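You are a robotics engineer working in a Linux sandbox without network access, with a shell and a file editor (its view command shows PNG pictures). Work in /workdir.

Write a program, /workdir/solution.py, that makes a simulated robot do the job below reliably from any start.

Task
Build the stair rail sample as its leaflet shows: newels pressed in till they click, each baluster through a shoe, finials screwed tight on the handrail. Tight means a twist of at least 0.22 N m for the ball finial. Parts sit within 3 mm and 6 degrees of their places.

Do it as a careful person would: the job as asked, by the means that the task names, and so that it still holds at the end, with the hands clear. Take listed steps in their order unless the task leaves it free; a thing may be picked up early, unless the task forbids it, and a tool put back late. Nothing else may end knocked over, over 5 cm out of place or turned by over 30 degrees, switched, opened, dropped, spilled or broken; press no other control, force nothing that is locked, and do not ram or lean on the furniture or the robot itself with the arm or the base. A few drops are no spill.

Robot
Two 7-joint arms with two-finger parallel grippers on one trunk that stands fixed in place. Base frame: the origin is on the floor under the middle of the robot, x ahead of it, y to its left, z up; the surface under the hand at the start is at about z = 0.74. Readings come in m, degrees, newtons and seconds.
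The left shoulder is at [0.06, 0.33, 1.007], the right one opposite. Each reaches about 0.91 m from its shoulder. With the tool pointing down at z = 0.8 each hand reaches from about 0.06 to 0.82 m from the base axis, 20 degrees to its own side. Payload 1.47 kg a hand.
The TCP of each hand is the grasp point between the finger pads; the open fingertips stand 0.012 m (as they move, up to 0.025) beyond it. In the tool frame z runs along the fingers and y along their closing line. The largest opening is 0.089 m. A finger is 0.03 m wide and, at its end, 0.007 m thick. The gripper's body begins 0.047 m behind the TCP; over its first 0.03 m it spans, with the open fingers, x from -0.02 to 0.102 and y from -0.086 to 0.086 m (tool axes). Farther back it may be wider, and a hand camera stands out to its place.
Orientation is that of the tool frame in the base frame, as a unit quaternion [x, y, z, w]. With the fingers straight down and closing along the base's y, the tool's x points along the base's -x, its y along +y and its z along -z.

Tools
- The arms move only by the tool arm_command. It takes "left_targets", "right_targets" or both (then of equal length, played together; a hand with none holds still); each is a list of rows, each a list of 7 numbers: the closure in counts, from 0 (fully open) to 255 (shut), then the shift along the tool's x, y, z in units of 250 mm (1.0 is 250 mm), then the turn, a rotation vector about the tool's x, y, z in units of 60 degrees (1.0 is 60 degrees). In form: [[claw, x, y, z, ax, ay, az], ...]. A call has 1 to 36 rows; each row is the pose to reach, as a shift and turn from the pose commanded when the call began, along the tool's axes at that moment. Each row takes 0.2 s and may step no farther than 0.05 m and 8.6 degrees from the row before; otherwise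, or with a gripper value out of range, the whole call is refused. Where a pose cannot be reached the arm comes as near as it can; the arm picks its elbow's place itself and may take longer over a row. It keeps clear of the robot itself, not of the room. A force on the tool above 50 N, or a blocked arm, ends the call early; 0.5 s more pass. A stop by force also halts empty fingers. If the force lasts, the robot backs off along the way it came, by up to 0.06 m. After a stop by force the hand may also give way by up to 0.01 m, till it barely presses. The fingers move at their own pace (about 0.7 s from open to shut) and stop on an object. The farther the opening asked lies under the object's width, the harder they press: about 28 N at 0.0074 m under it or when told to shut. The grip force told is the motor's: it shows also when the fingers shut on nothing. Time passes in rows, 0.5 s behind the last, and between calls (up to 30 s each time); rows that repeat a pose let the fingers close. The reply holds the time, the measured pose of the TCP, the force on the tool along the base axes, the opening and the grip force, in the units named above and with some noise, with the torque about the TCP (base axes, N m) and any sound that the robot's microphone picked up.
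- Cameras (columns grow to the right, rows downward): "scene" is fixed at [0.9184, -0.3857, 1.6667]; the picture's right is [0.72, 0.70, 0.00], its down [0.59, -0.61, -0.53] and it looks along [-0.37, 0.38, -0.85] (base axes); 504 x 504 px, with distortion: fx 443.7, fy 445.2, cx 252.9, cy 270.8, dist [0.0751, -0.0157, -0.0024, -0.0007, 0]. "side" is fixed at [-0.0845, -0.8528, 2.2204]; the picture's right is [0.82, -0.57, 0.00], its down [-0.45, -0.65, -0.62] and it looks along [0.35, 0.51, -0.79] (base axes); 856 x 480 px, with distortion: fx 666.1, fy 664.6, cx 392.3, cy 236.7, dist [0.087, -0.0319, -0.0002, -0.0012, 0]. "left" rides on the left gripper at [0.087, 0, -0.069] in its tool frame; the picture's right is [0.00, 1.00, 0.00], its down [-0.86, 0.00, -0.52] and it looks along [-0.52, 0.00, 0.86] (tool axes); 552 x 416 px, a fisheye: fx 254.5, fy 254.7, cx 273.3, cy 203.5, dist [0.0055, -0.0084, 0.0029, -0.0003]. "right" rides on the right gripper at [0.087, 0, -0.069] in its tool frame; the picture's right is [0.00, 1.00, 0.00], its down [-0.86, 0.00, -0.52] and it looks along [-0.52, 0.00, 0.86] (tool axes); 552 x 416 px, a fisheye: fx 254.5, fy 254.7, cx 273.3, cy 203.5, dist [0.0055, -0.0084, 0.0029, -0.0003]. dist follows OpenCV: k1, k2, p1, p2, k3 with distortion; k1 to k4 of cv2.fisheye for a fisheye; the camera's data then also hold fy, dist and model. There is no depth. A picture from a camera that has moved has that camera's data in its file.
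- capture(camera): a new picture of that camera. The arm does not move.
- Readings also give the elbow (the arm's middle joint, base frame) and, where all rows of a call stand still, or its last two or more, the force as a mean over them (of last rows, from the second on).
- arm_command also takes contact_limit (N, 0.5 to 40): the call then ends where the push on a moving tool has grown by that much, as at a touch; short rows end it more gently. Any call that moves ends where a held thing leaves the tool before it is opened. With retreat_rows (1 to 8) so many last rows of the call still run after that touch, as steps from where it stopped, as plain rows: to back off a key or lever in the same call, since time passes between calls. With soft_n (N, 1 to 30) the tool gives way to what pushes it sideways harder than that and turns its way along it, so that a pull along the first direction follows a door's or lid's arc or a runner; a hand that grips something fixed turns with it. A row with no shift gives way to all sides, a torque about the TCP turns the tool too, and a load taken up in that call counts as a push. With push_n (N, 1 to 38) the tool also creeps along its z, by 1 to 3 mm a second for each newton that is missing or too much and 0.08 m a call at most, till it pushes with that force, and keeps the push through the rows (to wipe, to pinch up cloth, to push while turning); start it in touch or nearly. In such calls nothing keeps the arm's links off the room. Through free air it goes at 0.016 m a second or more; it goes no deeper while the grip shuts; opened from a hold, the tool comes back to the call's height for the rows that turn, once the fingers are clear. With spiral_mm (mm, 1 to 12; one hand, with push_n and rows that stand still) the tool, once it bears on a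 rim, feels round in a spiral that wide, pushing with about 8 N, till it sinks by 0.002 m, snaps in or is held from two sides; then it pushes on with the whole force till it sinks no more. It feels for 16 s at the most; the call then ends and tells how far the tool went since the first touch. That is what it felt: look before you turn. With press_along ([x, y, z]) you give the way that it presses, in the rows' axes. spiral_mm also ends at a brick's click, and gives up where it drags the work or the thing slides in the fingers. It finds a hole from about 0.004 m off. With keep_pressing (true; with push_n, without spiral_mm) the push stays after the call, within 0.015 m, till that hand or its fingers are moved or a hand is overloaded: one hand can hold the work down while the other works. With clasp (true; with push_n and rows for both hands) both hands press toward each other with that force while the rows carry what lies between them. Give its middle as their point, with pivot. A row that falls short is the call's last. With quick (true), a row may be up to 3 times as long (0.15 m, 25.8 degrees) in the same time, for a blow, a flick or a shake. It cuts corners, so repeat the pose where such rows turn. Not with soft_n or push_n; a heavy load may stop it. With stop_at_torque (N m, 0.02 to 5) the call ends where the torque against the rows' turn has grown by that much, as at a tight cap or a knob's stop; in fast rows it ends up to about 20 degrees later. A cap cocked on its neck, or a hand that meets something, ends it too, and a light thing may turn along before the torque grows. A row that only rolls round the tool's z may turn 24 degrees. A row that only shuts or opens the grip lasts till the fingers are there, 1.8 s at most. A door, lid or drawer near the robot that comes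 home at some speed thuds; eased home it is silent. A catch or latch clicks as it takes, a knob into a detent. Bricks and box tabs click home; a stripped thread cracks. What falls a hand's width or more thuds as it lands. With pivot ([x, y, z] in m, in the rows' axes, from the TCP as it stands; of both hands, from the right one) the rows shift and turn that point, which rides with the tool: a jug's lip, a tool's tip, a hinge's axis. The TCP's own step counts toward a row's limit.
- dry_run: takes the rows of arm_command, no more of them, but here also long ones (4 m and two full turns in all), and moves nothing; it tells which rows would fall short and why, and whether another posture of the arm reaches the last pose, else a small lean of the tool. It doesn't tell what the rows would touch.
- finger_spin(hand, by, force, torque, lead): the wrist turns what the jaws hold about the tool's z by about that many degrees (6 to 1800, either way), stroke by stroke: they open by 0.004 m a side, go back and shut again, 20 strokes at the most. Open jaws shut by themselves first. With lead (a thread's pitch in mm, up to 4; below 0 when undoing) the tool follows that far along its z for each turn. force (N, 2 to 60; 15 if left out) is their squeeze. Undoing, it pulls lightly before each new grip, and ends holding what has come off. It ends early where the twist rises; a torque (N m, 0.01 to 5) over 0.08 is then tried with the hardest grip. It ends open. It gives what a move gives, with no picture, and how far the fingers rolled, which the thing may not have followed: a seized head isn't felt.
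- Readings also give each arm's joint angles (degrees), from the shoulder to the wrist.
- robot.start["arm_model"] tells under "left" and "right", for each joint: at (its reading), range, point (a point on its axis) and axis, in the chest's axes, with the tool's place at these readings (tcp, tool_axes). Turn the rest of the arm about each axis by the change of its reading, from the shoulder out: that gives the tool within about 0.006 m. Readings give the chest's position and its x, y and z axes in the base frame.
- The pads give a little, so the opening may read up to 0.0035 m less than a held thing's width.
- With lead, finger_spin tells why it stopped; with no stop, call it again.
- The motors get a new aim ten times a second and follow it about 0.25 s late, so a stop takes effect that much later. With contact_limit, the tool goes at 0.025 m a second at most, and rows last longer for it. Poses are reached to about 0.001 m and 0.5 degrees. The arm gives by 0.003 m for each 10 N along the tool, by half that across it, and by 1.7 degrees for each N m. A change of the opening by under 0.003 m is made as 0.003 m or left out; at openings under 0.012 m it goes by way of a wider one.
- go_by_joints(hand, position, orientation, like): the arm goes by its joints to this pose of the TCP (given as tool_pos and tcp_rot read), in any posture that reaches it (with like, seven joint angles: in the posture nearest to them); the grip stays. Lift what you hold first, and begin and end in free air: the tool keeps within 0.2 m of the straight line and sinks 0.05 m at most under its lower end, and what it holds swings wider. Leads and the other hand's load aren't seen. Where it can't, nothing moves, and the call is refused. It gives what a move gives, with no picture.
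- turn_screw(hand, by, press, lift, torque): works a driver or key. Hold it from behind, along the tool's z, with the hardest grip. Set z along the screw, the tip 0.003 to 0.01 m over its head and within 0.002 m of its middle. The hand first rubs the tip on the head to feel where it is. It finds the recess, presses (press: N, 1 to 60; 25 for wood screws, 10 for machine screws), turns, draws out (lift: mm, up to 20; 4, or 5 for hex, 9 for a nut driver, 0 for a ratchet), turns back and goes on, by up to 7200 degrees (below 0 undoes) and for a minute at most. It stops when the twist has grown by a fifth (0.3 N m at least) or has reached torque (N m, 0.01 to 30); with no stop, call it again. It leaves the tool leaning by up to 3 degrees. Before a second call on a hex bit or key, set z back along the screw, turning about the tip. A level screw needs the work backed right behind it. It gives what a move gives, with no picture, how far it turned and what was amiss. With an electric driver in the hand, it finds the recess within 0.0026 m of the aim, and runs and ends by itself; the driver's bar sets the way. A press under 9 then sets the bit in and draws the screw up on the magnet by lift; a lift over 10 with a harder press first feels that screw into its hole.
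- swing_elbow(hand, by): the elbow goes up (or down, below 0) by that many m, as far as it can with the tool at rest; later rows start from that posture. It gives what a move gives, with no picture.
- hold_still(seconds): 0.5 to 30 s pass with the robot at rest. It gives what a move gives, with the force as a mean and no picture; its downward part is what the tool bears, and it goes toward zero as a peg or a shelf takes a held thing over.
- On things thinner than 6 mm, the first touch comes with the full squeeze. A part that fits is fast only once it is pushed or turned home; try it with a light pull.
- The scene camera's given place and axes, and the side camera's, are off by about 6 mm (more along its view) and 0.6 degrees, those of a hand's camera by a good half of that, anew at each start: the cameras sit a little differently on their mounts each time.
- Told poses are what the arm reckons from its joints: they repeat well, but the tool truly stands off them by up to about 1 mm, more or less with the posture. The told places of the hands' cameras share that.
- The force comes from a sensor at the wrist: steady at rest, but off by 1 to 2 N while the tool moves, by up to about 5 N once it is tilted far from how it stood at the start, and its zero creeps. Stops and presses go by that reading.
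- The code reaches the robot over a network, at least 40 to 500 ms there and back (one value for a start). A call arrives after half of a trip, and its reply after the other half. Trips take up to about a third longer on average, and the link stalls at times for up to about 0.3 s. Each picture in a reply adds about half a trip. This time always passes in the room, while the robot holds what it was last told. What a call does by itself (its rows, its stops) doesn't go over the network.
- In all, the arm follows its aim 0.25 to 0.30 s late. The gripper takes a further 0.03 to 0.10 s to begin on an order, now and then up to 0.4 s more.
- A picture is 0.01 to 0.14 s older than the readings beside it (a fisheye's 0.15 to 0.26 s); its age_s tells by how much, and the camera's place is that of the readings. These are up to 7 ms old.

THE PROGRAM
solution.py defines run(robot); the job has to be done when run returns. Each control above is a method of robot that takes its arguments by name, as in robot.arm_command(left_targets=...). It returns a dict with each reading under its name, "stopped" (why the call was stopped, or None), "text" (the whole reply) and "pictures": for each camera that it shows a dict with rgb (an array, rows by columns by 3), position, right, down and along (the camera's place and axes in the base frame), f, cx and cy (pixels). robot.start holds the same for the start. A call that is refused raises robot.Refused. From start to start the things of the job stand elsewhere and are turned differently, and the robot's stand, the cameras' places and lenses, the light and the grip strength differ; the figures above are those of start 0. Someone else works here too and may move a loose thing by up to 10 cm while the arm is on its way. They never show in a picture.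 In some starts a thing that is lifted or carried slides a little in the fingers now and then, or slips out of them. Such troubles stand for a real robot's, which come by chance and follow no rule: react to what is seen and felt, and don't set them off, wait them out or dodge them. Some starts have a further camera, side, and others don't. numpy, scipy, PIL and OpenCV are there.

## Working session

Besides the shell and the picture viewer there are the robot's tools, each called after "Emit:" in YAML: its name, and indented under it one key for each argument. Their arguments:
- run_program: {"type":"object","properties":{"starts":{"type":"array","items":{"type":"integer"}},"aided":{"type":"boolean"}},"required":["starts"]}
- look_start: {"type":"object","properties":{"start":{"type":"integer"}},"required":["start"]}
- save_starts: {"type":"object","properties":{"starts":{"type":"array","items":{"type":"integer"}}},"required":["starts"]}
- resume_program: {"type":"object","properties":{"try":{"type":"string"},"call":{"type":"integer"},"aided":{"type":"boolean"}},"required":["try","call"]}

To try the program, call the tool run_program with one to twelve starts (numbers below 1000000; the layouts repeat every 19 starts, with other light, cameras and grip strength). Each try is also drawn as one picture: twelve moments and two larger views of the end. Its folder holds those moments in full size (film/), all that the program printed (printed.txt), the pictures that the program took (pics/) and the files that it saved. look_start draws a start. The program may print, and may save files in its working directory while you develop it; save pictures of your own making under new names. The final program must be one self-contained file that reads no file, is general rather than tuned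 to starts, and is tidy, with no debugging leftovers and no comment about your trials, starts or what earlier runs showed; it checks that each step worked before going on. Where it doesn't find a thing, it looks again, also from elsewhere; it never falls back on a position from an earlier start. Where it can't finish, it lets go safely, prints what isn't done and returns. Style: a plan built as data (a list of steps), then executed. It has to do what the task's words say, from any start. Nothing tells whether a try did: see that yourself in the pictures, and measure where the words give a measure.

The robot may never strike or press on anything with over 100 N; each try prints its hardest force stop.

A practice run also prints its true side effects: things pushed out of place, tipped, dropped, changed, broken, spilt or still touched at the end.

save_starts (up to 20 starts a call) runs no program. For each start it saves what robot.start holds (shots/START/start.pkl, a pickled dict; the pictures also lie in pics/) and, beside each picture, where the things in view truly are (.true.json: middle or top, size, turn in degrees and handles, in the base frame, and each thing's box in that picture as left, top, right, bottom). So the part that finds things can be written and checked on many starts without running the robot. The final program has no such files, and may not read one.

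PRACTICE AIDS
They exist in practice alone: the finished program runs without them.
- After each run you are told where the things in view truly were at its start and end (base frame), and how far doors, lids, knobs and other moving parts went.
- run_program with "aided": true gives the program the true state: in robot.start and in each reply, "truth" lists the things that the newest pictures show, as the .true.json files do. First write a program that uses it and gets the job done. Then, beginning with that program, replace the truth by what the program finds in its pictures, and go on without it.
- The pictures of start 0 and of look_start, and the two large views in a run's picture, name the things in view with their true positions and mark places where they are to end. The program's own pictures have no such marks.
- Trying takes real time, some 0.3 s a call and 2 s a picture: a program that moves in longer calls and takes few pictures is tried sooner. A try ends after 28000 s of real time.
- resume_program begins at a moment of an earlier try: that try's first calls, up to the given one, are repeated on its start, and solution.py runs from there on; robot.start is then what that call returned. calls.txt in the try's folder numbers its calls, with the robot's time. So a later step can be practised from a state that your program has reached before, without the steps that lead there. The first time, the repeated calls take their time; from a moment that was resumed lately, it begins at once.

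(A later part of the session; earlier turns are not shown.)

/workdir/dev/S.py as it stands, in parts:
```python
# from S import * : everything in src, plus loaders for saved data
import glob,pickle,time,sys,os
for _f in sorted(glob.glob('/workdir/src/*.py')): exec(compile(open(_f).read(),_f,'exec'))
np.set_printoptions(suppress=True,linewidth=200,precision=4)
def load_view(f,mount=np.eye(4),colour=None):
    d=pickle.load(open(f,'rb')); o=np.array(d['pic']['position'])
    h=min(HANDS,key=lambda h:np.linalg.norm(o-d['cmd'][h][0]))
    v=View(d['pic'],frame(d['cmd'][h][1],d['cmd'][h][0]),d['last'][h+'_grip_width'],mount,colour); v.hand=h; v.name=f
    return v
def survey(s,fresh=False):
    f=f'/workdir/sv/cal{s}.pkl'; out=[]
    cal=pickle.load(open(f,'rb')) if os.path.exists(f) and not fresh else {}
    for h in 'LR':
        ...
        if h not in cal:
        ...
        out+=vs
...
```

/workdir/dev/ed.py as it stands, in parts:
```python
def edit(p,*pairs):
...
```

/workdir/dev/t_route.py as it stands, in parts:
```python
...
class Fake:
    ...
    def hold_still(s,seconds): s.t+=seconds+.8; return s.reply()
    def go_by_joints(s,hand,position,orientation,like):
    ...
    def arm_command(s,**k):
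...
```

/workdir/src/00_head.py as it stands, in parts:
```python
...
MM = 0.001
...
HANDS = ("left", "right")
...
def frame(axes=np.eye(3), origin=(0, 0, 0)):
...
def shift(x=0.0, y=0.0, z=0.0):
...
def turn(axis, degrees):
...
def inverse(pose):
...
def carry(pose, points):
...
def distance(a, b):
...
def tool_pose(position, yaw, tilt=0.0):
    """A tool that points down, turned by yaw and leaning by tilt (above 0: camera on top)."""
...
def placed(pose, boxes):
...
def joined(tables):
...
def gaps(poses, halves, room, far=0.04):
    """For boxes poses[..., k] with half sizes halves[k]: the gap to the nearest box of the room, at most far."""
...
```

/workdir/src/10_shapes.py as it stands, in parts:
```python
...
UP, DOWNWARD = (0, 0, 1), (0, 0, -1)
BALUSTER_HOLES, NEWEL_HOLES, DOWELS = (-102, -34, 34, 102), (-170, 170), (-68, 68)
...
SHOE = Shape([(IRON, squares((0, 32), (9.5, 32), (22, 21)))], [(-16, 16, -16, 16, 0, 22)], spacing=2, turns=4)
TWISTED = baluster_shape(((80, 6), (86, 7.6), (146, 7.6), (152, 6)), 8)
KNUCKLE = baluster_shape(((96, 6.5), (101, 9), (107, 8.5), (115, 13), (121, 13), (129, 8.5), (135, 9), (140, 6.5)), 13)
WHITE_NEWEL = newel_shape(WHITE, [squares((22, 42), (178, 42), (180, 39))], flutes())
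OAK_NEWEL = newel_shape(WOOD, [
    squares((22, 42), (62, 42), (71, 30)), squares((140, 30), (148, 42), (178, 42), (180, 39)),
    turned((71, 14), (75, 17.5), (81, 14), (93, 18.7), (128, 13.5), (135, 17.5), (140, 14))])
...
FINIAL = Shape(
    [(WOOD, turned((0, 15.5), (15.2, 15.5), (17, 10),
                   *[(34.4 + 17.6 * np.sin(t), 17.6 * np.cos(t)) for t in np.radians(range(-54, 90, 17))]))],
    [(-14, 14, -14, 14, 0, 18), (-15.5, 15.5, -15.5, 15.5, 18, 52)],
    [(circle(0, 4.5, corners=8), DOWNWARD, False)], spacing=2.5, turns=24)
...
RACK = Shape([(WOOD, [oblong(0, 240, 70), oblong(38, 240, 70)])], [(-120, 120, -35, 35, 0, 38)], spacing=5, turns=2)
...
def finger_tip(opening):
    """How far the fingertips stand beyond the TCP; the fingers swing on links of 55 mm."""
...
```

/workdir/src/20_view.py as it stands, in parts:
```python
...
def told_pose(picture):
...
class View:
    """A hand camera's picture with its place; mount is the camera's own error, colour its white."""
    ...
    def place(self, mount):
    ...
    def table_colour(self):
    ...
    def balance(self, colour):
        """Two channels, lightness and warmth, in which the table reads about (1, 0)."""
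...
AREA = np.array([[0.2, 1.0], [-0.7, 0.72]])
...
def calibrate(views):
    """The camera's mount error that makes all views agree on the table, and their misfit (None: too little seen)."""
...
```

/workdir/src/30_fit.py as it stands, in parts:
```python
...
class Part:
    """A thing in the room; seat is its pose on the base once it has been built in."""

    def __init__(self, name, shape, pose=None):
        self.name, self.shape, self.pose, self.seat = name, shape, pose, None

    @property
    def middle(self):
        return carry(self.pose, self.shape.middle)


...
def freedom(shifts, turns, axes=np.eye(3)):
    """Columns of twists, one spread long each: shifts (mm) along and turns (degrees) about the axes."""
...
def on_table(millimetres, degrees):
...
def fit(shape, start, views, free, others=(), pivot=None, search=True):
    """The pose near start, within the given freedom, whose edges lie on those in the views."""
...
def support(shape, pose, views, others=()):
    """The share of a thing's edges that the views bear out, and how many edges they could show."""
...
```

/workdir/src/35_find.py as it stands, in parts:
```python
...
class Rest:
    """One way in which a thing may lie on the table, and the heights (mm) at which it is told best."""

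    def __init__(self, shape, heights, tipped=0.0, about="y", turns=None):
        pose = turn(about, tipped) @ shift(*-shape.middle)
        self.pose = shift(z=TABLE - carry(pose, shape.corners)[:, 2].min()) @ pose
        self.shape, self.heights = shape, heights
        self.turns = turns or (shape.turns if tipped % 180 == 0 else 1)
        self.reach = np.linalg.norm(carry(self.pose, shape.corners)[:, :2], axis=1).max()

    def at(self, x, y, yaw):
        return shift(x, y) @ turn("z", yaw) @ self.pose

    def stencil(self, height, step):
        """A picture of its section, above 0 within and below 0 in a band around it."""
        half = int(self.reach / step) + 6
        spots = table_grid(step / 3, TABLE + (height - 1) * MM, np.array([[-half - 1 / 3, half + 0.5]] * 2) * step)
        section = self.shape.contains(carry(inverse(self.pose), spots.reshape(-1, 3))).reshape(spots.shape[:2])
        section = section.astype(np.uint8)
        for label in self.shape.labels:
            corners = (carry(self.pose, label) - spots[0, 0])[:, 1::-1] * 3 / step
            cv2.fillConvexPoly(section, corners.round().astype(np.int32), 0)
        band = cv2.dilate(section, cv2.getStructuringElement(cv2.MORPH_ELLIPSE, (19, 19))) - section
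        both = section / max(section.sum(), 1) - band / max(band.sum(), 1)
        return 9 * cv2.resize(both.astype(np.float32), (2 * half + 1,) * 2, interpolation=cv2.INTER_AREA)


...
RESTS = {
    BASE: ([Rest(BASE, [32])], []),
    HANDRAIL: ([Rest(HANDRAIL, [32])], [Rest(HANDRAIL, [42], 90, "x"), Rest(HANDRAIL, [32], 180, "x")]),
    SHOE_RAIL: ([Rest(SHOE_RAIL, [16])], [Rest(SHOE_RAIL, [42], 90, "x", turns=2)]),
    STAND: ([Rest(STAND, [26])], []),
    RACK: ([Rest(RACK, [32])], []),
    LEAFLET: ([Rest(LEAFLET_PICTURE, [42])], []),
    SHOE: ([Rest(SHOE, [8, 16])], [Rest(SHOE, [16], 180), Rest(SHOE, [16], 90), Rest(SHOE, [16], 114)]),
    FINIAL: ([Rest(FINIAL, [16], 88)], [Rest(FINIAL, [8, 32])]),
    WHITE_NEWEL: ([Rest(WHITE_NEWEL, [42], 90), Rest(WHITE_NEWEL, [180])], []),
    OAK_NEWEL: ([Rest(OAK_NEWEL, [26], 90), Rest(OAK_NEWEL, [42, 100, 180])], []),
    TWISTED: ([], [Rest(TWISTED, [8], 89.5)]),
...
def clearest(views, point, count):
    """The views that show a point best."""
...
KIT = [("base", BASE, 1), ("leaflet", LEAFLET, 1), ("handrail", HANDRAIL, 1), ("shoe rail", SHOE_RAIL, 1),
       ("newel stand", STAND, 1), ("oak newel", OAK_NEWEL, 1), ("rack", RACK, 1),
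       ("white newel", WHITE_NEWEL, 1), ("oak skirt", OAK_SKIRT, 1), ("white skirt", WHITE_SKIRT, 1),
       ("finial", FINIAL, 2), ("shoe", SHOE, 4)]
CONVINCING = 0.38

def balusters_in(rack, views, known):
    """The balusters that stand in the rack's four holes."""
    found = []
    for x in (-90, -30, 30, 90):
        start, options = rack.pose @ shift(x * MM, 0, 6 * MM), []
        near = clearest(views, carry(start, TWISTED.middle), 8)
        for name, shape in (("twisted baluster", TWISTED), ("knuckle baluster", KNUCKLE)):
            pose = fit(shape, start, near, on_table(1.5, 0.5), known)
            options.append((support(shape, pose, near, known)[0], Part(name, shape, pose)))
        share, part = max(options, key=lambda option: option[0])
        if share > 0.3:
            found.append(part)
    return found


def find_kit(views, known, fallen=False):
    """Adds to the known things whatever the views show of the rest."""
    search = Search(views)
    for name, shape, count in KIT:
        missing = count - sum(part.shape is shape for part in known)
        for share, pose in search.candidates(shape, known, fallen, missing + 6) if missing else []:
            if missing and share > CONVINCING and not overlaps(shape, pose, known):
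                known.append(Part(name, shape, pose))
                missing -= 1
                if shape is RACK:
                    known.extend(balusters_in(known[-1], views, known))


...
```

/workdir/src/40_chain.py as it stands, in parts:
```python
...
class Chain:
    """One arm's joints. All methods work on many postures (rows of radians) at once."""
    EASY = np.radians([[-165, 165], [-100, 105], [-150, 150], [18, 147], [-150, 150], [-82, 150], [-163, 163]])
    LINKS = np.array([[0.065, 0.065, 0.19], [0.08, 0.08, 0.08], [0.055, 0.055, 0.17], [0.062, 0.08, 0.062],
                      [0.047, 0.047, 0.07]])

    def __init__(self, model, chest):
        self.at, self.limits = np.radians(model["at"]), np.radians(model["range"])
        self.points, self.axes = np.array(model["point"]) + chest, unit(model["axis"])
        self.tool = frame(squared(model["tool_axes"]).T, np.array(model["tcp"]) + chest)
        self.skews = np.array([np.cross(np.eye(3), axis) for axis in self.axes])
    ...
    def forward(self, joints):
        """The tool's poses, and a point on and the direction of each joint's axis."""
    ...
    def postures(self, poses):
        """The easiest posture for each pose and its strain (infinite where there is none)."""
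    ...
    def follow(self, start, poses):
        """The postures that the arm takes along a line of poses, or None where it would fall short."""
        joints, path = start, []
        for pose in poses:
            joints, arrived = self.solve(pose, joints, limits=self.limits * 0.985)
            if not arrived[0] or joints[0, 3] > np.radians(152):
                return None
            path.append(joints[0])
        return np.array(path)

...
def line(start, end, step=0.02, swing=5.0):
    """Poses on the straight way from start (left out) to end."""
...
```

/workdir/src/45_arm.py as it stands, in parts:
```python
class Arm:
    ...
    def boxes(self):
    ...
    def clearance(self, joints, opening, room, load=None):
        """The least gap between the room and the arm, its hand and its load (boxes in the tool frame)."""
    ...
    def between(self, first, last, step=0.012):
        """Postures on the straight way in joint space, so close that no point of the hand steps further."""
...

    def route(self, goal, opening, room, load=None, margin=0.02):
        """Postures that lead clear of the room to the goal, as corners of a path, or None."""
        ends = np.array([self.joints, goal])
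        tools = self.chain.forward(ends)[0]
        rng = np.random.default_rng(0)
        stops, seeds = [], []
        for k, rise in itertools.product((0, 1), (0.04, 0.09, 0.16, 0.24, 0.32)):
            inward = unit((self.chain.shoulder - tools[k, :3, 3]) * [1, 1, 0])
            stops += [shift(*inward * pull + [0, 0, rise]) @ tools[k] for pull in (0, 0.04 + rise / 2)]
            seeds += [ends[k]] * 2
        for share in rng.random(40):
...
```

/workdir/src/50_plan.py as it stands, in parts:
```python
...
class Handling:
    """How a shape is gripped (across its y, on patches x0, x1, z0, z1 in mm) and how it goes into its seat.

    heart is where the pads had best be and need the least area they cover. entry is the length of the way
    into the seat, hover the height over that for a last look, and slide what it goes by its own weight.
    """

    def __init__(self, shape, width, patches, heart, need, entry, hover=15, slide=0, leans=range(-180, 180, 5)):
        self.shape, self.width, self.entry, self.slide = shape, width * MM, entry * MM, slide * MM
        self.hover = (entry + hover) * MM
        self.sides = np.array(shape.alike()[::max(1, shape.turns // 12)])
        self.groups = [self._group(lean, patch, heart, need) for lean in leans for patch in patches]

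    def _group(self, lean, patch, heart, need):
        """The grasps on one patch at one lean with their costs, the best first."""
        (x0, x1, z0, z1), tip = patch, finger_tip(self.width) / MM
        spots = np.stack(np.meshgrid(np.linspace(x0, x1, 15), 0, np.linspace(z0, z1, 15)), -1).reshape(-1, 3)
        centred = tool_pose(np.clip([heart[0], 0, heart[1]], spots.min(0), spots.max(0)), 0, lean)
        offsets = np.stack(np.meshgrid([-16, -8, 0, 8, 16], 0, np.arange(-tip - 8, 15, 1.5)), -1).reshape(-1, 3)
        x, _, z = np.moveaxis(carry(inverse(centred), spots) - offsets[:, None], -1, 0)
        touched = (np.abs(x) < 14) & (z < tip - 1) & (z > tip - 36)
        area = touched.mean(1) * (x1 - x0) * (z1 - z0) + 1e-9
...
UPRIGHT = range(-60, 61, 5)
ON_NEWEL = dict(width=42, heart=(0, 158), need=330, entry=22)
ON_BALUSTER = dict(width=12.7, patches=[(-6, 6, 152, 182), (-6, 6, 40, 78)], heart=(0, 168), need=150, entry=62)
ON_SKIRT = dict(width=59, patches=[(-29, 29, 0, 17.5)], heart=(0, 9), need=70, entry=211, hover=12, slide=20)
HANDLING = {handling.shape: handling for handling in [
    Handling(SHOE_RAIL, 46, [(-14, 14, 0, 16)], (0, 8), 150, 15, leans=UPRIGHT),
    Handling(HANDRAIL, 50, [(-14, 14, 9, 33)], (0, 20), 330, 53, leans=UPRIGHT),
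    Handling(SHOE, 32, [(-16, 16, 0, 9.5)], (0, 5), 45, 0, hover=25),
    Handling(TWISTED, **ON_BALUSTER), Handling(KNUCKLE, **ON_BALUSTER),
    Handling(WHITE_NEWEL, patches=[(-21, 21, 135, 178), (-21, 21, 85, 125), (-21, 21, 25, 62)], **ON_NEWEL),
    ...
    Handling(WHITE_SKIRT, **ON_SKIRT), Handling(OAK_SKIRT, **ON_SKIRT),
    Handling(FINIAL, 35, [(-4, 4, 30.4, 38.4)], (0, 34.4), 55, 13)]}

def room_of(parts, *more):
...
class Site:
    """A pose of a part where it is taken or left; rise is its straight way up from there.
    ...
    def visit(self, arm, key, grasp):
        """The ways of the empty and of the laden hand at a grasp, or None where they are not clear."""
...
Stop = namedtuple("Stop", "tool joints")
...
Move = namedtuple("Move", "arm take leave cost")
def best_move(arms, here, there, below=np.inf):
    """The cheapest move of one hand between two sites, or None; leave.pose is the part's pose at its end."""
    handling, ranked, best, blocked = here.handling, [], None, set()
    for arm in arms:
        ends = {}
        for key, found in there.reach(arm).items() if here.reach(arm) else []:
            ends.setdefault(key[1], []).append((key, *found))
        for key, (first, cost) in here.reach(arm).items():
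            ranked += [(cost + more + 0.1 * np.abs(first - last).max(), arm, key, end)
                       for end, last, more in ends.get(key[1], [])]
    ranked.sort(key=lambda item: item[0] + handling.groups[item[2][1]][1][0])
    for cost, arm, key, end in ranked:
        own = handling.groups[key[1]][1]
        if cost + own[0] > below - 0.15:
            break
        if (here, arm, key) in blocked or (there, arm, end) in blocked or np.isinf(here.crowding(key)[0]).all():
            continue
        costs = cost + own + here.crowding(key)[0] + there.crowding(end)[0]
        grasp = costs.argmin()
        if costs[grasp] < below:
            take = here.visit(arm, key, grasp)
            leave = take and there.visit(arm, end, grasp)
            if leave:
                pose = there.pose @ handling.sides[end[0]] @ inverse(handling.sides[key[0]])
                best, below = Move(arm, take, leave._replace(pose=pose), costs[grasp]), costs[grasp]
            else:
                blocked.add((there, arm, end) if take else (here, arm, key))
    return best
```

```bash
cd /workdir; export OMP_NUM_THREADS=1 OPENBLAS_NUM_THREADS=1; cat dev/t_find.py; cat dev/dr.py; cat dev/ed.py
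```

```text
import sys;sys.path.insert(0,'/workdir/dev');sys.path.insert(0,'/workdir')
from dr import *
import S
os.chdir('/workdir')
from tr import truth
ORDER=KIT+[('twisted baluster',TWISTED,2),('knuckle baluster',KNUCKLE,2)]
TN={'base':'oak sample base','handrail':'oak handrail','shoe rail':'oak shoe rail','oak skirt':'oak newel skirt','white skirt':'white newel skirt','finial':'ball finial','shoe':'iron shoe'}
def yaw_of(p): return np.degrees(np.arctan2(p[1,0],p[0,0])) if abs(p[2,2])>.7 else np.degrees(np.arctan2(p[1,2],p[0,2]))
if __name__=='__main__':
  orig=Search.candidates;log=[]
  def cand(self,shape,*a,**k):
    c=orig(self,shape,*a,**k);n=[n for nm,s,n in KIT if s is shape][0];sc=[x[0] for x in c]+[0]*5
    far=[x[0] for x in c[n:] if all(np.linalg.norm(carry(x[1],shape.middle)-carry(y[1],shape.middle))>0.02 for y in c[:n])]+[0]
    log.append(f"{sc[n-1]*100:.0f}/{sc[n]*100:.0f}/{far[0]*100:.0f}".ljust(8));return c
  Search.candidates=cand
  for s in map(int,sys.argv[1:]):
    vs,cal=survey(s);T=truth(s);known=[];t0=time.time();log.clear()
    find_kit(vs,known);bad=[]
    for t in T:
        e=min([np.linalg.norm(p.middle-t['centre']) for p in known if TN.get(p.name,p.name)==t['name']]+[1])
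        if e>0.0035: bad.append((t['name'],round(e*1000)))
    print(f'{s:2d}',len(known),*log,bad,round(time.time()-t0),flush=True)
    pickle.dump([(p.name,p.pose) for p in known],open(f'sv/found{s}.pkl','wb'))
from S import *
COL={0:(0,255,0),1:(255,128,0),2:(255,0,255)}
def draw(view,items,scale=3,crop=None,others=(),gam=1.0):
    im=cv2.resize((255*(np.clip(view.rgb[...,::-1],0,255)/255)**gam).astype(np.uint8),None,fx=scale,fy=scale,interpolation=cv2.INTER_CUBIC)
    px=[]
    for shape,pose in items:
        o=Outline(shape,pose,view,others,3)
        if not o.count: continue
        px.append(o.pixels)
        for p,k in zip(o.pixels,o.kind):
            cv2.circle(im,tuple(np.round(((p+.5)*scale-.5)*4).astype(int)),5,COL[k],-1,cv2.LINE_AA,2)
    if crop:
        if not px: return None
        px=np.concatenate(px);c=(px.min(0)+px.max(0))/2*scale;w,h=crop
        x0=int(np.clip(c[0]-w/2,0,max(0,im.shape[1]-w)));y0=int(np.clip(c[1]-h/2,0,max(0,im.shape[0]-h)))
        im=im[y0:y0+h,x0:x0+w]
    return im
def sheet(ims,cols,out='/workdir/v/a.png'):
    ims=[i for i in ims if i is not None]
    H=max(i.shape[0] for i in ims);W=max(i.shape[1] for i in ims);rows=(len(ims)+cols-1)//cols
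    M=np.zeros((rows*H,cols*W,3),np.uint8)
    for k,i in enumerate(ims):
        r,c=divmod(k,cols);M[r*H:r*H+i.shape[0],c*W:c*W+i.shape[1]]=i
    cv2.imwrite(out,M)
def mosaic(views,z,step=0.002,ch=None):
    g=table_grid(step,z);acc=0;W=0
    for v in views:
        px=v.project(g);d=unit(g-v.eye);w=v.read(v.free,px,cv2.INTER_NEAREST)*np.clip(-d[...,2]-0.5,0,1)**2
        acc=acc+v.read(v.tones if ch is None else ch(v),px)*w[...,None];W=W+w
    return acc/(W[...,None]+1e-6)
def tone_img(t):
    L,C=t[...,0],t[...,1]
    return np.clip(np.dstack([L-C/2,L,L+C/2])*140,0,255).astype(np.uint8)[::-1,::-1]
def rect(view,pose,o,a,b,ra,rb,res=0.2,gam=1.0):
    """picture of the plane o + u a + v b (mm, part frame), u in ra, v in rb, with a grid"""
    u=np.arange(ra[0],ra[1],res);v=np.arange(rb[0],rb[1],res)[::-1]
    P=(np.array(o)+u[None,:,None]*np.array(a)+v[:,None,None]*np.array(b))*MM
    im=view.read(view.rgb,view.project(carry(pose,P)),cv2.INTER_CUBIC)[...,::-1]
    im=np.ascontiguousarray((255*(np.clip(im,0,255)/255)**gam).astype(np.uint8))
    X=lambda k:int(round((k-u[0])/res));Y=lambda k:int(round((v[0]-k)/res));g=10 if res<0.45 else 20
    for i in range(-400,401,g):
        if 0<=X(i)<len(u): cv2.putText(im,str(i),(X(i)-8,10),0,0.35,(255,0,0),1)
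        if 0<=Y(i)<len(v): cv2.putText(im,str(i),(0,Y(i)+4),0,0.35,(255,0,0),1)
        for j in range(-400,401,g):
            if 0<=X(i)<len(u) and 0<=Y(j)<len(v): im[Y(j):Y(j)+2,X(i):X(i)+2]=(255,255,0)
    return im
def vstack(ims,out='/workdir/v/a.png'):
    W=max(i.shape[1] for i in ims);cv2.imwrite(out,np.vstack([np.pad(i,((0,4),(0,W-i.shape[1]),(0,0))) for i in ims]))
def hstack(ims):
    H=max(i.shape[0] for i in ims);return np.hstack([np.pad(i,((0,H-i.shape[0]),(0,4),(0,0))) for i in ims])
def edit(p,*pairs):
    p='/workdir/'+p
    s=open(p).read()
    for a,b in pairs:
        assert s.count(a)==1,(s.count(a),a)
        s=s.replace(a,b)
    open(p,'w').write(s)
```

```bash
cd /workdir; export OMP_NUM_THREADS=1 OPENBLAS_NUM_THREADS=1; mkdir -p bak; cp -r src bak/src_0830; cp -r sv/found*.pkl bak/; (python3 dev/t_find.py 0 1 2 3 4 5 6 7 8 9 > v/find_a.txt 2>&1; python3 dev/t_find.py 10 11 12 13 14 15 16 17 18 >> v/find_a.txt 2>&1) &
cat > src/60_hand.py <<'EOF'

# ---------------------------------------------------------------- moving the hands

class Trouble(Exception):
    """Something did not go as planned; a fresh look and another try may mend it."""


WIDEST = 0.0889
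CAMERA = shift(0.08665, 0, -0.0693) @ turn("z", 90) @ turn("x", -31.13)


class Hand(Arm):
    """An arm at work: sends its moves, keeps its readings and takes its pictures.

    tool is the measured pose and aim the commanded one, both as its camera reckons them. way_out lists
    the poses through which the hand can leave a tight place.
    """

    def __init__(self, robot, name):
        super().__init__(name, robot.start)
        self.robot, self.side = robot, 1 if name == "left" else -1
        self.mount, self.colour, self.offset = np.eye(4), None, np.zeros(3)
        self.claw, self.held, self.grip, self.way_out = 0, None, None, []
        self.note(robot.start)

    def note(self, reply, way=None):
        """Takes in a reply; way is the (start, end) of the commanded move, where the aim is known to follow it."""
        def reading(key):
            return reply[f"{self.name}_{key}"]
        self.tool = frame(Rotation.from_quat(reading("tcp_rot")).as_matrix(), reading("tool_pos") + self.offset)
        self.joints, self.opening = np.radians(reading("joint angles")), reading("grip_width")
        self.force, self.torque = np.array(reading("force")), np.array(reading("wrist_torque"))
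        self.stopped, self.text = reply.get("stopped"), reply.get("text", "")
        if way is None:
            self.aim = self.tool
        else:
            self.aim = min(line(*way, 0.0002), key=lambda pose: distance(pose, self.tool)) if self.stopped else way[1]
        if self.held:
            part, self.held.pose = self.held, self.tool @ self.grip
            if self.opening < HANDLING[part.shape].width - 0.006:
                self.held = None
                raise Trouble(f"the {part.name} slipped out of the {self.name} hand")

    def play(self, poses, **options):
        """Runs through the poses, a row each, and tells whether it came to the end."""
        for first in range(0, len(poses), 36):
            some = np.array(poses[first:first + 36])
            steps = inverse(self.aim) @ some
            rows = np.c_[np.full(len(steps), self.claw), steps[:, :3, 3] / 0.25,
                         Rotation.from_matrix(steps[:, :3, :3]).as_rotvec(degrees=True) / 60]
            self.note(self.robot.arm_command(**{self.name + "_targets": rows.tolist()}, **options), (self.aim, some[-1]))
            if self.stopped:
                return False
        return True

    def move(self, pose, step=0.015, **options):
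        return self.play(line(self.aim, pose, step), **options)

    def open_to(self, opening):
        claw = int(np.clip(round(255 * (1 - opening / WIDEST)), 0, 255))
        if claw != self.claw:
            self.claw = claw
            self.play([self.aim])

    def wait(self, seconds=0.5):
        self.note(self.robot.hold_still(seconds=seconds), (self.aim, self.aim))

    def back_out(self):
        while self.way_out:
            self.move(self.way_out.pop(0), 0.01)

    def go(self, tool, joints):
        """One leg in joint space, halved where it bows far out; where it is refused, the same way in rows."""
        way = np.linspace(self.joints, joints, 11)
        tools = self.chain.forward(way)[0]
        places = tools[:, :3, 3]
        if np.linalg.norm(places - np.linspace(*places[[0, -1]], 11), axis=1).max() > 0.16 \
                or places[:, 2].min() < places[[0, -1], 2].min() - 0.035:
            self.go(tools[5], way[5])
            return self.go(tool, joints)
        try:
            reply = self.robot.go_by_joints(
                hand=self.name, position=(tool[:3, 3] - self.offset).tolist(),
                orientation=Rotation.from_matrix(tool[:3, :3]).as_quat().tolist(), like=np.degrees(joints).tolist())
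            self.note(reply, None if reply["stopped"] else (tool, tool))
        except self.robot.Refused:
            self.play([*self.chain.forward(self.between(self.joints, joints, 0.025))[0][1:-1], tool])
        if self.stopped or distance(self.tool, tool) > 0.008:
            self.aim = self.tool
            raise Trouble(f"the {self.name} hand did not get through: {self.stopped}")

    def travel(self, stop, room):
        load = self.held and placed(self.grip, self.held.shape.boxes)
        corners = self.route(self.joints, stop.joints, self.opening, room, load)
        if corners is None:
            raise Trouble(f"no clear way for the {self.name} hand")
        for joints in corners[1:-1]:
            self.go(self.chain.forward(joints)[0][0], joints)
        self.go(*stop)

    def look(self):
        self.wait()
        picture = self.robot.capture(camera=self.name)["pictures"][self.name]
        seen = told_pose(picture) @ inverse(CAMERA)
        change = seen[:3, 3] - self.tool[:3, 3]
        self.offset, self.aim, self.tool = self.offset + change, shift(*change) @ self.aim, seen
        if self.held:
            self.held.pose = self.tool @ self.grip
        return View(picture, self.tool, self.opening, self.mount, self.colour)
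EOF
python3 - <<'EOF'
import sys;sys.path.insert(0,'/workdir/dev')
from ed import edit
edit('src/45_arm.py',("def route(self, goal, opening","def route(self, start, goal, opening"),("ends = np.array([self.joints, goal])","ends = np.array([start, goal])"),("lead clear of the room to the goal,","lead from start to goal clear of the room,"))
edit('src/40_chain.py',("[18, 147]","[36, 147]"),("if not arrived[0] or joints[0, 3] > np.radians(152):","if not arrived[0] or not np.radians(33) < joints[0, 3] < np.radians(152):"))
EOF
python3 - <<'EOF'
import pickle
d=pickle.load(open('/workdir/shots/0/start.pkl','rb'));print(d.keys());print(d['arm_model']['left']['range'])
EOF
grep -h -i -E "sound|click|thud" runs/008_start*/log.txt | head -5 | cut -c1-300
```

```text
dict_keys(['stopped', 'text', 'time_s', 'left_tool_pos', 'left_tcp_rot', 'left_force', 'left_wrist_torque', 'left_grip_width', 'left_finger_force', 'left_joint angles', 'left_elbow', 'right_tool_pos', 'right_tcp_rot', 'right_force', 'right_wrist_torque', 'right_grip_width', 'right_finger_force', 'right_joint angles', 'right_elbow', 'chest position', 'chest axes', 'pictures', 'arm_model'])
[[-175.0, 175.0], [-116.0, 118.0], [-175.0, 175.0], [-3.0, 181.0], [-175.0, 175.0], [-95.0, 178.0], [-175.0, 175.0]]
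```

```bash
cd /workdir; export OMP_NUM_THREADS=1 OPENBLAS_NUM_THREADS=1
python3 - <<'EOF'
import sys;sys.path.insert(0,'/workdir/dev')
from ed import edit
edit('src/50_plan.py',
('''    heart is where the pads had best be and need the least area they cover. entry is the length of the way
    into the seat, hover the height over that for a last look, and slide what it goes by its own weight.
    """

    def __init__(self, shape, width, patches, heart, need, entry, hover=15, slide=0, leans=range(-180, 180, 5)):
        self.shape, self.width, self.entry, self.slide = shape, width * MM, entry * MM, slide * MM
        self.hover = (entry + hover) * MM
''','''    heart is where the pads had best be and need the least area they cover. entry is the length of the way
    into the seat, hover the height over that for a last look, and slide what it goes by its own weight.
    It is lowered till it is pushed back with touch newtons; with less than home to go, it has found its way in.
    ends are the places along a long part that need a look of their own.
    """

    def __init__(self, shape, width, patches, heart, need, entry, home, hover=15, slide=0, touch=6, ends=(),
                 leans=range(-180, 180, 5)):
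        self.shape, self.width, self.entry, self.slide = shape, width * MM, entry * MM, slide * MM
        self.hover, self.home, self.touch, self.ends = (entry + hover) * MM, home * MM, touch, ends
'''),
("need=330, entry=22)","need=330, entry=22, home=10)"),
("need=150, entry=62)","need=150, entry=62,\n                   home=12, hover=60)"),
("entry=211, hover=12, slide=20)","entry=211, home=10,\n                hover=12, slide=20)"),
("150, 15, leans=UPRIGHT)","150, entry=15, home=6, touch=4, leans=UPRIGHT)"),
("330, 53, leans=UPRIGHT)","330, entry=53, home=3, touch=3, ends=NEWEL_HOLES, leans=UPRIGHT)"),
("45, 0, hover=25)","45, entry=0, home=10, hover=25)"),
("55, 13)]}","55, entry=13, home=11.5, hover=35, touch=4)]}"),
('''            if leave:
                pose = there.pose @ handling.sides[end[0]] @ inverse(handling.sides[key[0]])
                best, below = Move(arm, take, leave._replace(pose=pose), costs[grasp]), costs[grasp]
            else:
                blocked.add((there, arm, end) if take else (here, arm, key))
''','''            load = leave and placed(inverse(take.tool) @ here.pose, handling.shape.boxes)
            if leave and arm.route(take.raised.joints, leave.raised.joints, handling.width, here.around, load) is not None:
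                pose = there.pose @ handling.sides[end[0]] @ inverse(handling.sides[key[0]])
                best, below = Move(arm, take, leave._replace(pose=pose), costs[grasp]), costs[grasp]
            else:
                blocked.add((there, arm, end) if take and not leave else (here, arm, key))
'''))
EOF
cat > src/70_work.py <<'EOF'

# ---------------------------------------------------------------- the work

SURVEY = [(0.60, 0.36, 20), (0.66, 0.28, 90), (0.45, 0.30, 90), (0.58, 0.10, 180),
          (0.62, 0.42, 180), (0.66, 0.35, 270), (0.55, 0.12, 270), (0.45, 0.42, 270)]
LIFT = 0.045
PECKS = [radius * MM * np.array([np.cos(t), np.sin(t)])
         for radius, count in ((0.9, 6), (1.9, 10)) for t in np.arange(count) * 2 * np.pi / count]


class Workshop:
    """The two hands and what they know of the things on the table."""

    def __init__(self, robot):
        self.hands = [Hand(robot, name) for name in HANDS]
        self.parts, self.ground, self.rng = [], None, np.random.default_rng(0)

    @property
    def base(self):
        return self.named("base")[0]

    def named(self, name):
        return [part for part in self.parts if part.name == name]

    def without(self, *parts):
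        return [part for part in self.parts if part not in parts]

    def other(self, hand):
        return self.hands[hand is self.hands[0]]

    # ------------------------------------------------------------ getting about

    def room_for(self, hand):
        return room_of(self.without(hand.held), self.other(hand).boxes())

    def stop_at(self, hand, tool, margin=0.012):
        """The tool pose with a posture for it, or None where it is out of reach or too close to something."""
        joints, strain = hand.chain.postures(tool[None])
        if np.isfinite(strain[0]) and hand.clearance(joints, hand.opening, self.room_for(hand)) > margin:
            return Stop(tool, joints[0])
        return None

    def travel(self, hand, stop):
        hand.travel(stop, self.room_for(hand))

    def park(self, hand):
        tool = tool_pose((0.30, 0.5 * hand.side, 1.1), 180)
        if distance(hand.tool, tool) > 0.02:
            self.travel(hand, self.stop_at(hand, tool, -1))

    # ------------------------------------------------------------ looking

    def look_round(self, hand):
        """Views of the hand's half of the table; the first ones also calibrate its camera."""
        self.park(self.other(hand))
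        hand.open_to(WIDEST)
        views = []
        for x, y, yaw in SURVEY:
            stop = self.stop_at(hand, tool_pose((x, y * hand.side, 1.04), yaw * hand.side), 0.02)
            if stop:
                self.travel(hand, stop)
                views.append(hand.look())
        if hand.colour is None:
            hand.colour = np.median([view.table_colour() for view in views], 0)
            for view in views:
                view.balance(hand.colour)
            hand.mount, _ = calibrate(views)
        return views

    def survey(self):
        """Finds all things anew."""
        views = [view for hand in self.hands for view in self.look_round(hand)]
        find_kit(views, self.parts)

    def mark_ground(self):
        corners = [carry(part.pose, part.shape.corners)[:, :2] for part in self.without(*self.named("leaflet"))]
        self.ground = cv2.convexHull(np.concatenate(corners).astype(np.float32))

    def search_for(self, lost):
        """Looks round till the things that are not where they were believed to be have been found again."""
        self.parts = self.without(lost)
        views = []
        for hand in sorted(self.hands, key=lambda hand: -hand.side * (lost.middle[1] if lost else 1)):
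            views += self.look_round(hand)
            self.parts = [part for part in self.parts if part.seat is not None or self.is_there(part, views)]
            find_kit(views, self.parts, fallen=True)
            if len(self.parts) == KIT_SIZE:
                break

    def is_there(self, part, views):
        views = clearest(views, part.middle, 6)
        pose, share = self.refit(part, views, on_table(1.5, 1), search=False)
        return share > 0.25 or support(part.shape, pose, views, self.without(part))[1] < 60

    def refit(self, part, views, free, pivot=None, search=True):
        """The part's pose as the views show it, and how well they bear it out."""
        others = self.without(part)
        pose = fit(part.shape, part.pose, views, free, others, pivot, search)
        return pose, support(part.shape, pose, views, others)[0]

    def locate(self, part, views, free, least=0.25, search=True):
        """Corrects the pose of a part that should be in the views; what is built on it moves along."""
        pose, share = self.refit(part, views, free, search=search)
        if share < least:
            raise Lost(part)
        part.pose = pose
        if part.seat is not None:
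            part.seat = inverse(self.base.pose) @ pose
        for other in self.parts if part is self.base else []:
            if other.seat is not None:
                other.pose = pose @ other.seat

    def look_along(self, hand, tool, pose, ends):
        """Views of the ends of a long thing at pose, each taken as from the tool pose over its middle."""
        views = []
        for x in ends:
            stops = (self.stop_at(hand, shift(*pose[:3, 0] * x * MM * share) @ tool) for share in (1, 0.75, 0.5))
            stop = next(filter(None, stops), None)
            if stop:
                self.travel(hand, stop)
                views.append(hand.look())
        return views

    def measure_grip(self, hand, views):
        """Notices whether the held part has slid in the fingers."""
        part, axes, pivot = hand.held, hand.tool[:3, :3], carry(hand.tool, (0, 0, 0.01))
        close, share = self.refit(part, views, freedom((0.7, 0.3, 0.7), (0.3, 0.5, 0.3), axes), pivot, search=False)
        far, better = self.refit(part, views, freedom((4, 0.3, 4), (0.3, 5, 0.3), axes), pivot)
        if better > share + 0.1:
            part.pose = far
        elif part.shape not in (TWISTED, KNUCKLE):
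            part.pose = close
        hand.grip = inverse(hand.tool) @ part.pose

    def measure_seat(self, step, seat, views):
        """Where the part has to go: the seat, shifted as the parts that receive it stand off theirs."""
        self.locate(self.base, views, on_table(2.5, 0.7))
        pose = self.base.pose @ seat
        hosts = [part for part in self.parts if part.seat is not None and part.name.endswith(step.host)
                 and abs(part.step.x - step.x) <= step.span]
        for host in hosts:
            self.locate(host, views, on_table(1, np.degrees(MM / max(host.shape.boxes[1][0, 0], 0.03))), least=0)
        if hosts:
            nominal = np.array([carry(self.base.pose, (host.step.x * MM, 0, 0)) for host in hosts])
            found = np.array([host.pose[:3, 3] for host in hosts])
            along = found[-1] - found[0] if len(hosts) > 1 else hosts[0].pose[:3, 0]
            yaw = np.degrees(np.arctan2(*(along @ pose[:3, :3])[1::-1]))
            yaw = 0 if hosts[0].shape is SHOE else (yaw + 45) % 90 - 45
            pose = shift(*found.mean(0)[:2]) @ turn("z", yaw) @ shift(*-nominal.mean(0)[:2]) @ pose
        return pose

    # ------------------------------------------------------------ taking and leaving

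    def take(self, hand, part, visit):
        handling, grasp = HANDLING[part.shape], inverse(visit.pose) @ visit.tool
        self.park(self.other(hand))
        hand.open_to(visit.opening)
        views = self.look_along(hand, visit.outside.tool, part.pose, handling.ends)
        self.travel(hand, visit.outside)
        self.locate(part, views + [hand.look()], on_table(2.5, 2.5))
        tool = part.pose @ grasp
        hand.way_out = [tool @ inverse(visit.tool) @ visit.outside.tool]
        hand.move(hand.way_out[0])
        if not hand.move(tool, 0.004, contact_limit=8):
            raise Lost(part)
        self.locate(part, [hand.look()], on_table(0.5, 0.5), least=0.15, search=False)
        hand.open_to(0)
        if abs(hand.opening - handling.width + 0.001) > 0.003:
            hand.open_to(visit.opening)
            raise Lost(part)
        across = frame(np.c_[np.cross(tool[:3, 1], UP), tool[:3, 1], UP])
        self.locate(part, [hand.look()], freedom((0.5, 1.5, 0), (0, 0, 2), across[:3, :3]), least=0, search=False)
        hand.held, hand.grip, part.seat = part, inverse(hand.tool) @ part.pose, None
        hand.way_out = [visit.raised.tool @ inverse(visit.tool) @ tool]
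        hand.back_out()

    def lower(self, hand, goal, home):
        """Lowers the tool to the goal; where the part catches, feels round for the way on."""
        handling, spot, least = HANDLING[hand.held.shape], np.zeros(2), np.inf
        while True:
            hand.move(shift(*spot, -0.004) @ goal, 0.002, contact_limit=handling.touch)
            left = hand.tool[2, 3] - goal[2, 3]
            if left < home:
                return
            if left < least - 0.003:
                least, spots = left, [spot + peck for peck in PECKS]
            if not spots:
                raise Trouble(f"the {hand.held.name} does not go in")
            spot = spots.pop(0)
            hand.play([shift(z=0.0025) @ hand.aim, shift(*spot, left + 0.0025) @ goal])

    def leave(self, hand, visit, pose, above, home):
        """Lowers the held part from above to its pose, lets go and draws back."""
        part, goal = hand.held, pose @ inverse(hand.grip)
        hand.way_out = [hand.aim]
        hand.move(shift(z=hand.aim[2, 3] - goal[2, 3]) @ goal, 0.005)
        hand.way_out = [hand.aim]
        hand.move(shift(z=above) @ goal, 0.004, contact_limit=HANDLING[part.shape].touch)
        self.lower(hand, goal, home)
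        hand.way_out = [hand.aim @ inverse(visit.tool) @ visit.outside.tool]

    def let_go(self, hand, visit):
        hand.held = None
        hand.open_to(visit.opening)
        hand.back_out()

    # ------------------------------------------------------------ by way of the table

    def resting_places(self, part):
        """Poses on free ground in which the part would lie still, as they come by chance."""
        rests = [rest for kind in RESTS[part.shape] for rest in kind if rest.steady]
        room = joined(placed(other.pose, other.shape.boxes) for other in self.without(part))
        for _ in range(6000):
            pose = rests[self.rng.integers(len(rests))].at(*self.rng.uniform(*AREA.T), self.rng.uniform(0, 360))
            corners = carry(pose, part.shape.corners[::3])
            if gaps(*placed(pose, part.shape.boxes), room).min() > 0.025 and \
                    all(cv2.pointPolygonTest(self.ground, corner[:2], True) > 0.015 for corner in corners):
                yield pose

    def relay(self, part, here, there):
        """The first of two moves that bring the part to there; failing that, a move to some handier place."""
        best, below, stopgap = None, np.inf, None
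        for count, pose in enumerate(itertools.islice(self.resting_places(part), 200)):
            between = Site(part.shape, pose, self.without(part), LIFT)
            first = best_move(self.hands, here, between, below - 1)
            second = first and best_move(self.hands, between, there, below - first.cost)
            if second:
                best, below = first, first.cost + second.cost
            elif first and (not stopgap or distance(pose, there.pose) < distance(stopgap.leave.pose, there.pose)):
                stopgap = first
            if best and count > 24:
                break
        return best or stopgap

    # ------------------------------------------------------------ the steps

    def choose(self, step):
        """A part for the step with its next move, and whether that move ends at the seat."""
        options, best = [part for part in self.named(step.name) if part.seat is None], None
        if not options:
            raise Trouble(f"no {step.name} is in sight")
        handling = HANDLING[options[0].shape]
        pose = self.base.pose @ shift(step.x * MM, 0, step.z * MM + handling.slide)
        sites = [(part, Site(part.shape, part.pose, self.without(part), LIFT),
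                  Site(part.shape, pose, self.without(part), handling.hover - handling.slide, step.most_lean))
                 for part in options]
        for part, here, there in sites:
            move = best_move(self.hands, here, there, best[1].cost if best else np.inf)
            best = (part, move, True) if move else best
        for part, here, there in [] if best else sites:
            move = self.relay(part, here, there)
            if move:
                return part, move, False
        if not best:
            raise Trouble(f"no way to move the {step.name}")
        return best

    def set_down(self, part, move):
        hand = move.arm
        self.take(hand, part, move.take)
        self.travel(hand, move.leave.raised)
        self.measure_grip(hand, [hand.look()])
        self.leave(hand, move.leave, move.leave.pose, 0.008, 0.01)
        self.let_go(hand, move.leave)
        part.pose = move.leave.pose

    def build_in(self, step, part, move):
        hand, handling = move.arm, HANDLING[part.shape]
        seat = shift(z=-handling.slide) @ inverse(self.base.pose) @ move.leave.pose
        if handling.ends:
            self.park(self.other(hand))
            tool = shift(z=0.03) @ move.leave.raised.tool
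            pose = self.measure_seat(step, seat, self.look_along(hand, tool, self.base.pose, handling.ends))
        self.take(hand, part, move.take)
        self.travel(hand, move.leave.raised)
        views = [hand.look()]
        self.measure_grip(hand, views)
        if not handling.ends:
            pose = self.measure_seat(step, seat, views)
        self.leave(hand, move.leave, shift(z=handling.slide) @ pose, handling.entry - handling.slide + 0.004,
                   handling.home)
        if step.finish == "screw":
            self.screw(hand)
        self.let_go(hand, move.leave)
        part.step, part.seat, part.pose = step, inverse(self.base.pose) @ pose, pose
        self.refit(part, [hand.look()], freedom((1, 1, 3), (2, 2, 2)))
        if step.finish == "press":
            self.press(part, hand)

    def press(self, newel, last):
        """Presses a newel home with the fingertips on both sides of its stud."""
        for hand in (last, self.other(last)):
            self.park(self.other(hand))
            hand.open_to(0.014)
            tools = newel.pose @ np.array([tool_pose((0, 0, 0.27), yaw) for yaw in range(0, 360, 45)])
            joints, strains = hand.chain.postures(tools)
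            if np.isfinite(strains.min()):
                break
        else:
            raise Trouble(f"the {newel.name} is out of reach")
        above = tools[strains.argmin()]
        self.travel(hand, Stop(above, joints[strains.argmin()]))
        self.locate(newel, [hand.look()], on_table(1, 1), least=0)
        hand.way_out = [shift(*newel.pose[:3, 3] + (0, 0, 0.27) - above[:3, 3]) @ above]
        on_top = shift(z=finger_tip(0.014) - 0.09) @ hand.way_out[0]
        hand.move(hand.way_out[0])
        hand.move(shift(z=0.008) @ on_top, 0.004, contact_limit=6)
        hand.move(shift(z=-0.003) @ on_top, 0.002, contact_limit=5)
        hand.move(shift(z=-0.02) @ on_top, 0.001, contact_limit=40)
        hand.back_out()
        self.refit(newel, [hand.look()], freedom((1, 1, 3), (2, 2, 2)))

    def screw(self, hand):
        hand.held = None
        for _ in range(4):
            hand.note(hand.robot.finger_spin(hand=hand.name, by=1800, torque=0.3, lead=1.25))
            if hand.stopped:
                break

    def recover(self, trouble):
        """Gets the hands clear and finds out how things stand."""
        for hand in self.hands:
            hand.back_out()
            if hand.held:
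                raise trouble
        self.search_for(trouble.part)

    def carry_out(self, step):
        for _ in range(8):
            try:
                part, move, last = self.choose(step)
                if last:
                    return self.build_in(step, part, move)
                self.set_down(part, move)
            except Trouble as trouble:
                print(f"{step.name}: {trouble}")
                self.recover(trouble)
        raise Trouble("it failed too often")


Step = namedtuple("Step", "name x z host span finish most_lean", defaults=("nothing", 0, None, 91))
PLAN = [Step("shoe rail", 0, 32),
        *[Step("shoe", x, 48, "shoe rail", 102) for x in BALUSTER_HOLES],
        *[Step(kind + " baluster", x, 8, "shoe rail", 102)
          for kind, x in zip(("twisted", "knuckle", "knuckle", "twisted"), BALUSTER_HOLES)],
        Step("white newel", -170, 10, finish="press"), Step("oak newel", 170, 10, finish="press"),
        Step("white skirt", -170, 32, "newel"), Step("oak skirt", 170, 32, "newel"),
        Step("handrail", 0, 190, "newel", 170),
        *[Step("finial", x, 230, "newel", finish="screw", most_lean=1) for x in NEWEL_HOLES]]


def run(robot):
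    shop = Workshop(robot)
    shop.survey()
    shop.mark_ground()
    for step in PLAN:
        shop.carry_out(step)
    for hand in shop.hands:
        shop.park(hand)
EOF
python3 - <<'EOF'
import sys;sys.path.insert(0,'/workdir/dev')
from ed import edit
edit('src/60_hand.py',('''    """Something did not go as planned; a fresh look and another try may mend it."""
''','''    """Something did not go as planned; a fresh look and another try may mend it."""
    part = None


class Lost(Trouble):
    """A part is not where it was believed to be."""

    def __init__(self, part, how="is not where it was"):
        super().__init__(f"the {part.name} {how}")
        self.part = part
'''),('''raise Trouble(f"the {part.name} slipped out of the {self.name} hand")''','''raise Lost(part, "slipped out of the fingers")'''))
edit('src/35_find.py',
('''    """One way in which a thing may lie on the table, and the heights (mm) at which it is told best."""

    def __init__(self, shape, heights, tipped=0.0, about="y", turns=None):''','''    """One way in which a thing may lie on the table, and the heights (mm) at which it is told best.

    Only in a steady way is a thing ever put down.
    """

    def __init__(self, shape, heights, tipped=0.0, about="y", turns=None, steady=True):'''),
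("self.shape, self.heights = shape, heights","self.shape, self.heights, self.steady = shape, heights, steady"),
("[Rest(FINIAL, [16], 88)]","[Rest(FINIAL, [16], 88, steady=False)]"),
("Rest(WHITE_NEWEL, [180])]","Rest(WHITE_NEWEL, [180], steady=False)]"),
("""    OAK_NEWEL: ([Rest(OAK_NEWEL, [26], 90), Rest(OAK_NEWEL, [42, 100, 180])], []),""","""    OAK_NEWEL: ([Rest(OAK_NEWEL, [26], 90), Rest(OAK_NEWEL, [42, 100, 180], steady=False)], []),"""),
("Rest(SHOE, [16], 90), ","Rest(SHOE, [16], 90, steady=False),\n                                   "),
('''       ("finial", FINIAL, 2), ("shoe", SHOE, 4)]
''','''       ("finial", FINIAL, 2), ("shoe", SHOE, 4), ("twisted baluster", TWISTED, 2), ("knuckle baluster", KNUCKLE, 2)]
KIT_SIZE = sum(count for _, _, count in KIT)
'''),
('''    """The balusters that stand in the rack's four holes."""''','''    """The balusters, not yet known, that stand in the rack's four holes."""'''),
('''        near = clearest(views, carry(start, TWISTED.middle), 8)
''','''        if any(distance(start, part.pose) < 0.01 for part in known):
            continue
        near = clearest(views, carry(start, TWISTED.middle), 8)
'''),
('''                missing -= 1
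                if shape is RACK:
                    known.extend(balusters_in(known[-1], views, known))
''','''                missing -= 1
        for rack in [part for part in known if part.shape is shape is RACK]:
            known.extend(balusters_in(rack, views, known))
'''))
edit('src/30_fit.py',('''    """A thing in the room; seat is its pose on the base once it has been built in."""''','''    """A thing in the room. Once built in, it has its step of the plan and its seat, its pose on the base."""'''),
("self.name, self.shape, self.pose, self.seat = name, shape, pose, None","self.name, self.shape, self.pose, self.step, self.seat = name, shape, pose, None, None"))
edit('dev/t_find.py',("ORDER=KIT+[('twisted baluster',TWISTED,2),('knuckle baluster',KNUCKLE,2)]","ORDER=KIT"))
EOF
cat v/find_a.txt
```

```text
 0 20 69/37/17 63/23/23 57/8/8   79/11/11 78/27/27 55/34/21 60/2/2   58/44/44 62/8/8   63/27/27 67/37/15 89/23/23 [] 30
 1 20 66/38/15 59/34/34 56/18/18 69/44/44 77/25/25 53/18/18 63/2/2   63/48/48 61/9/9   62/25/25 73/39/13 85/27/27 [] 29
```

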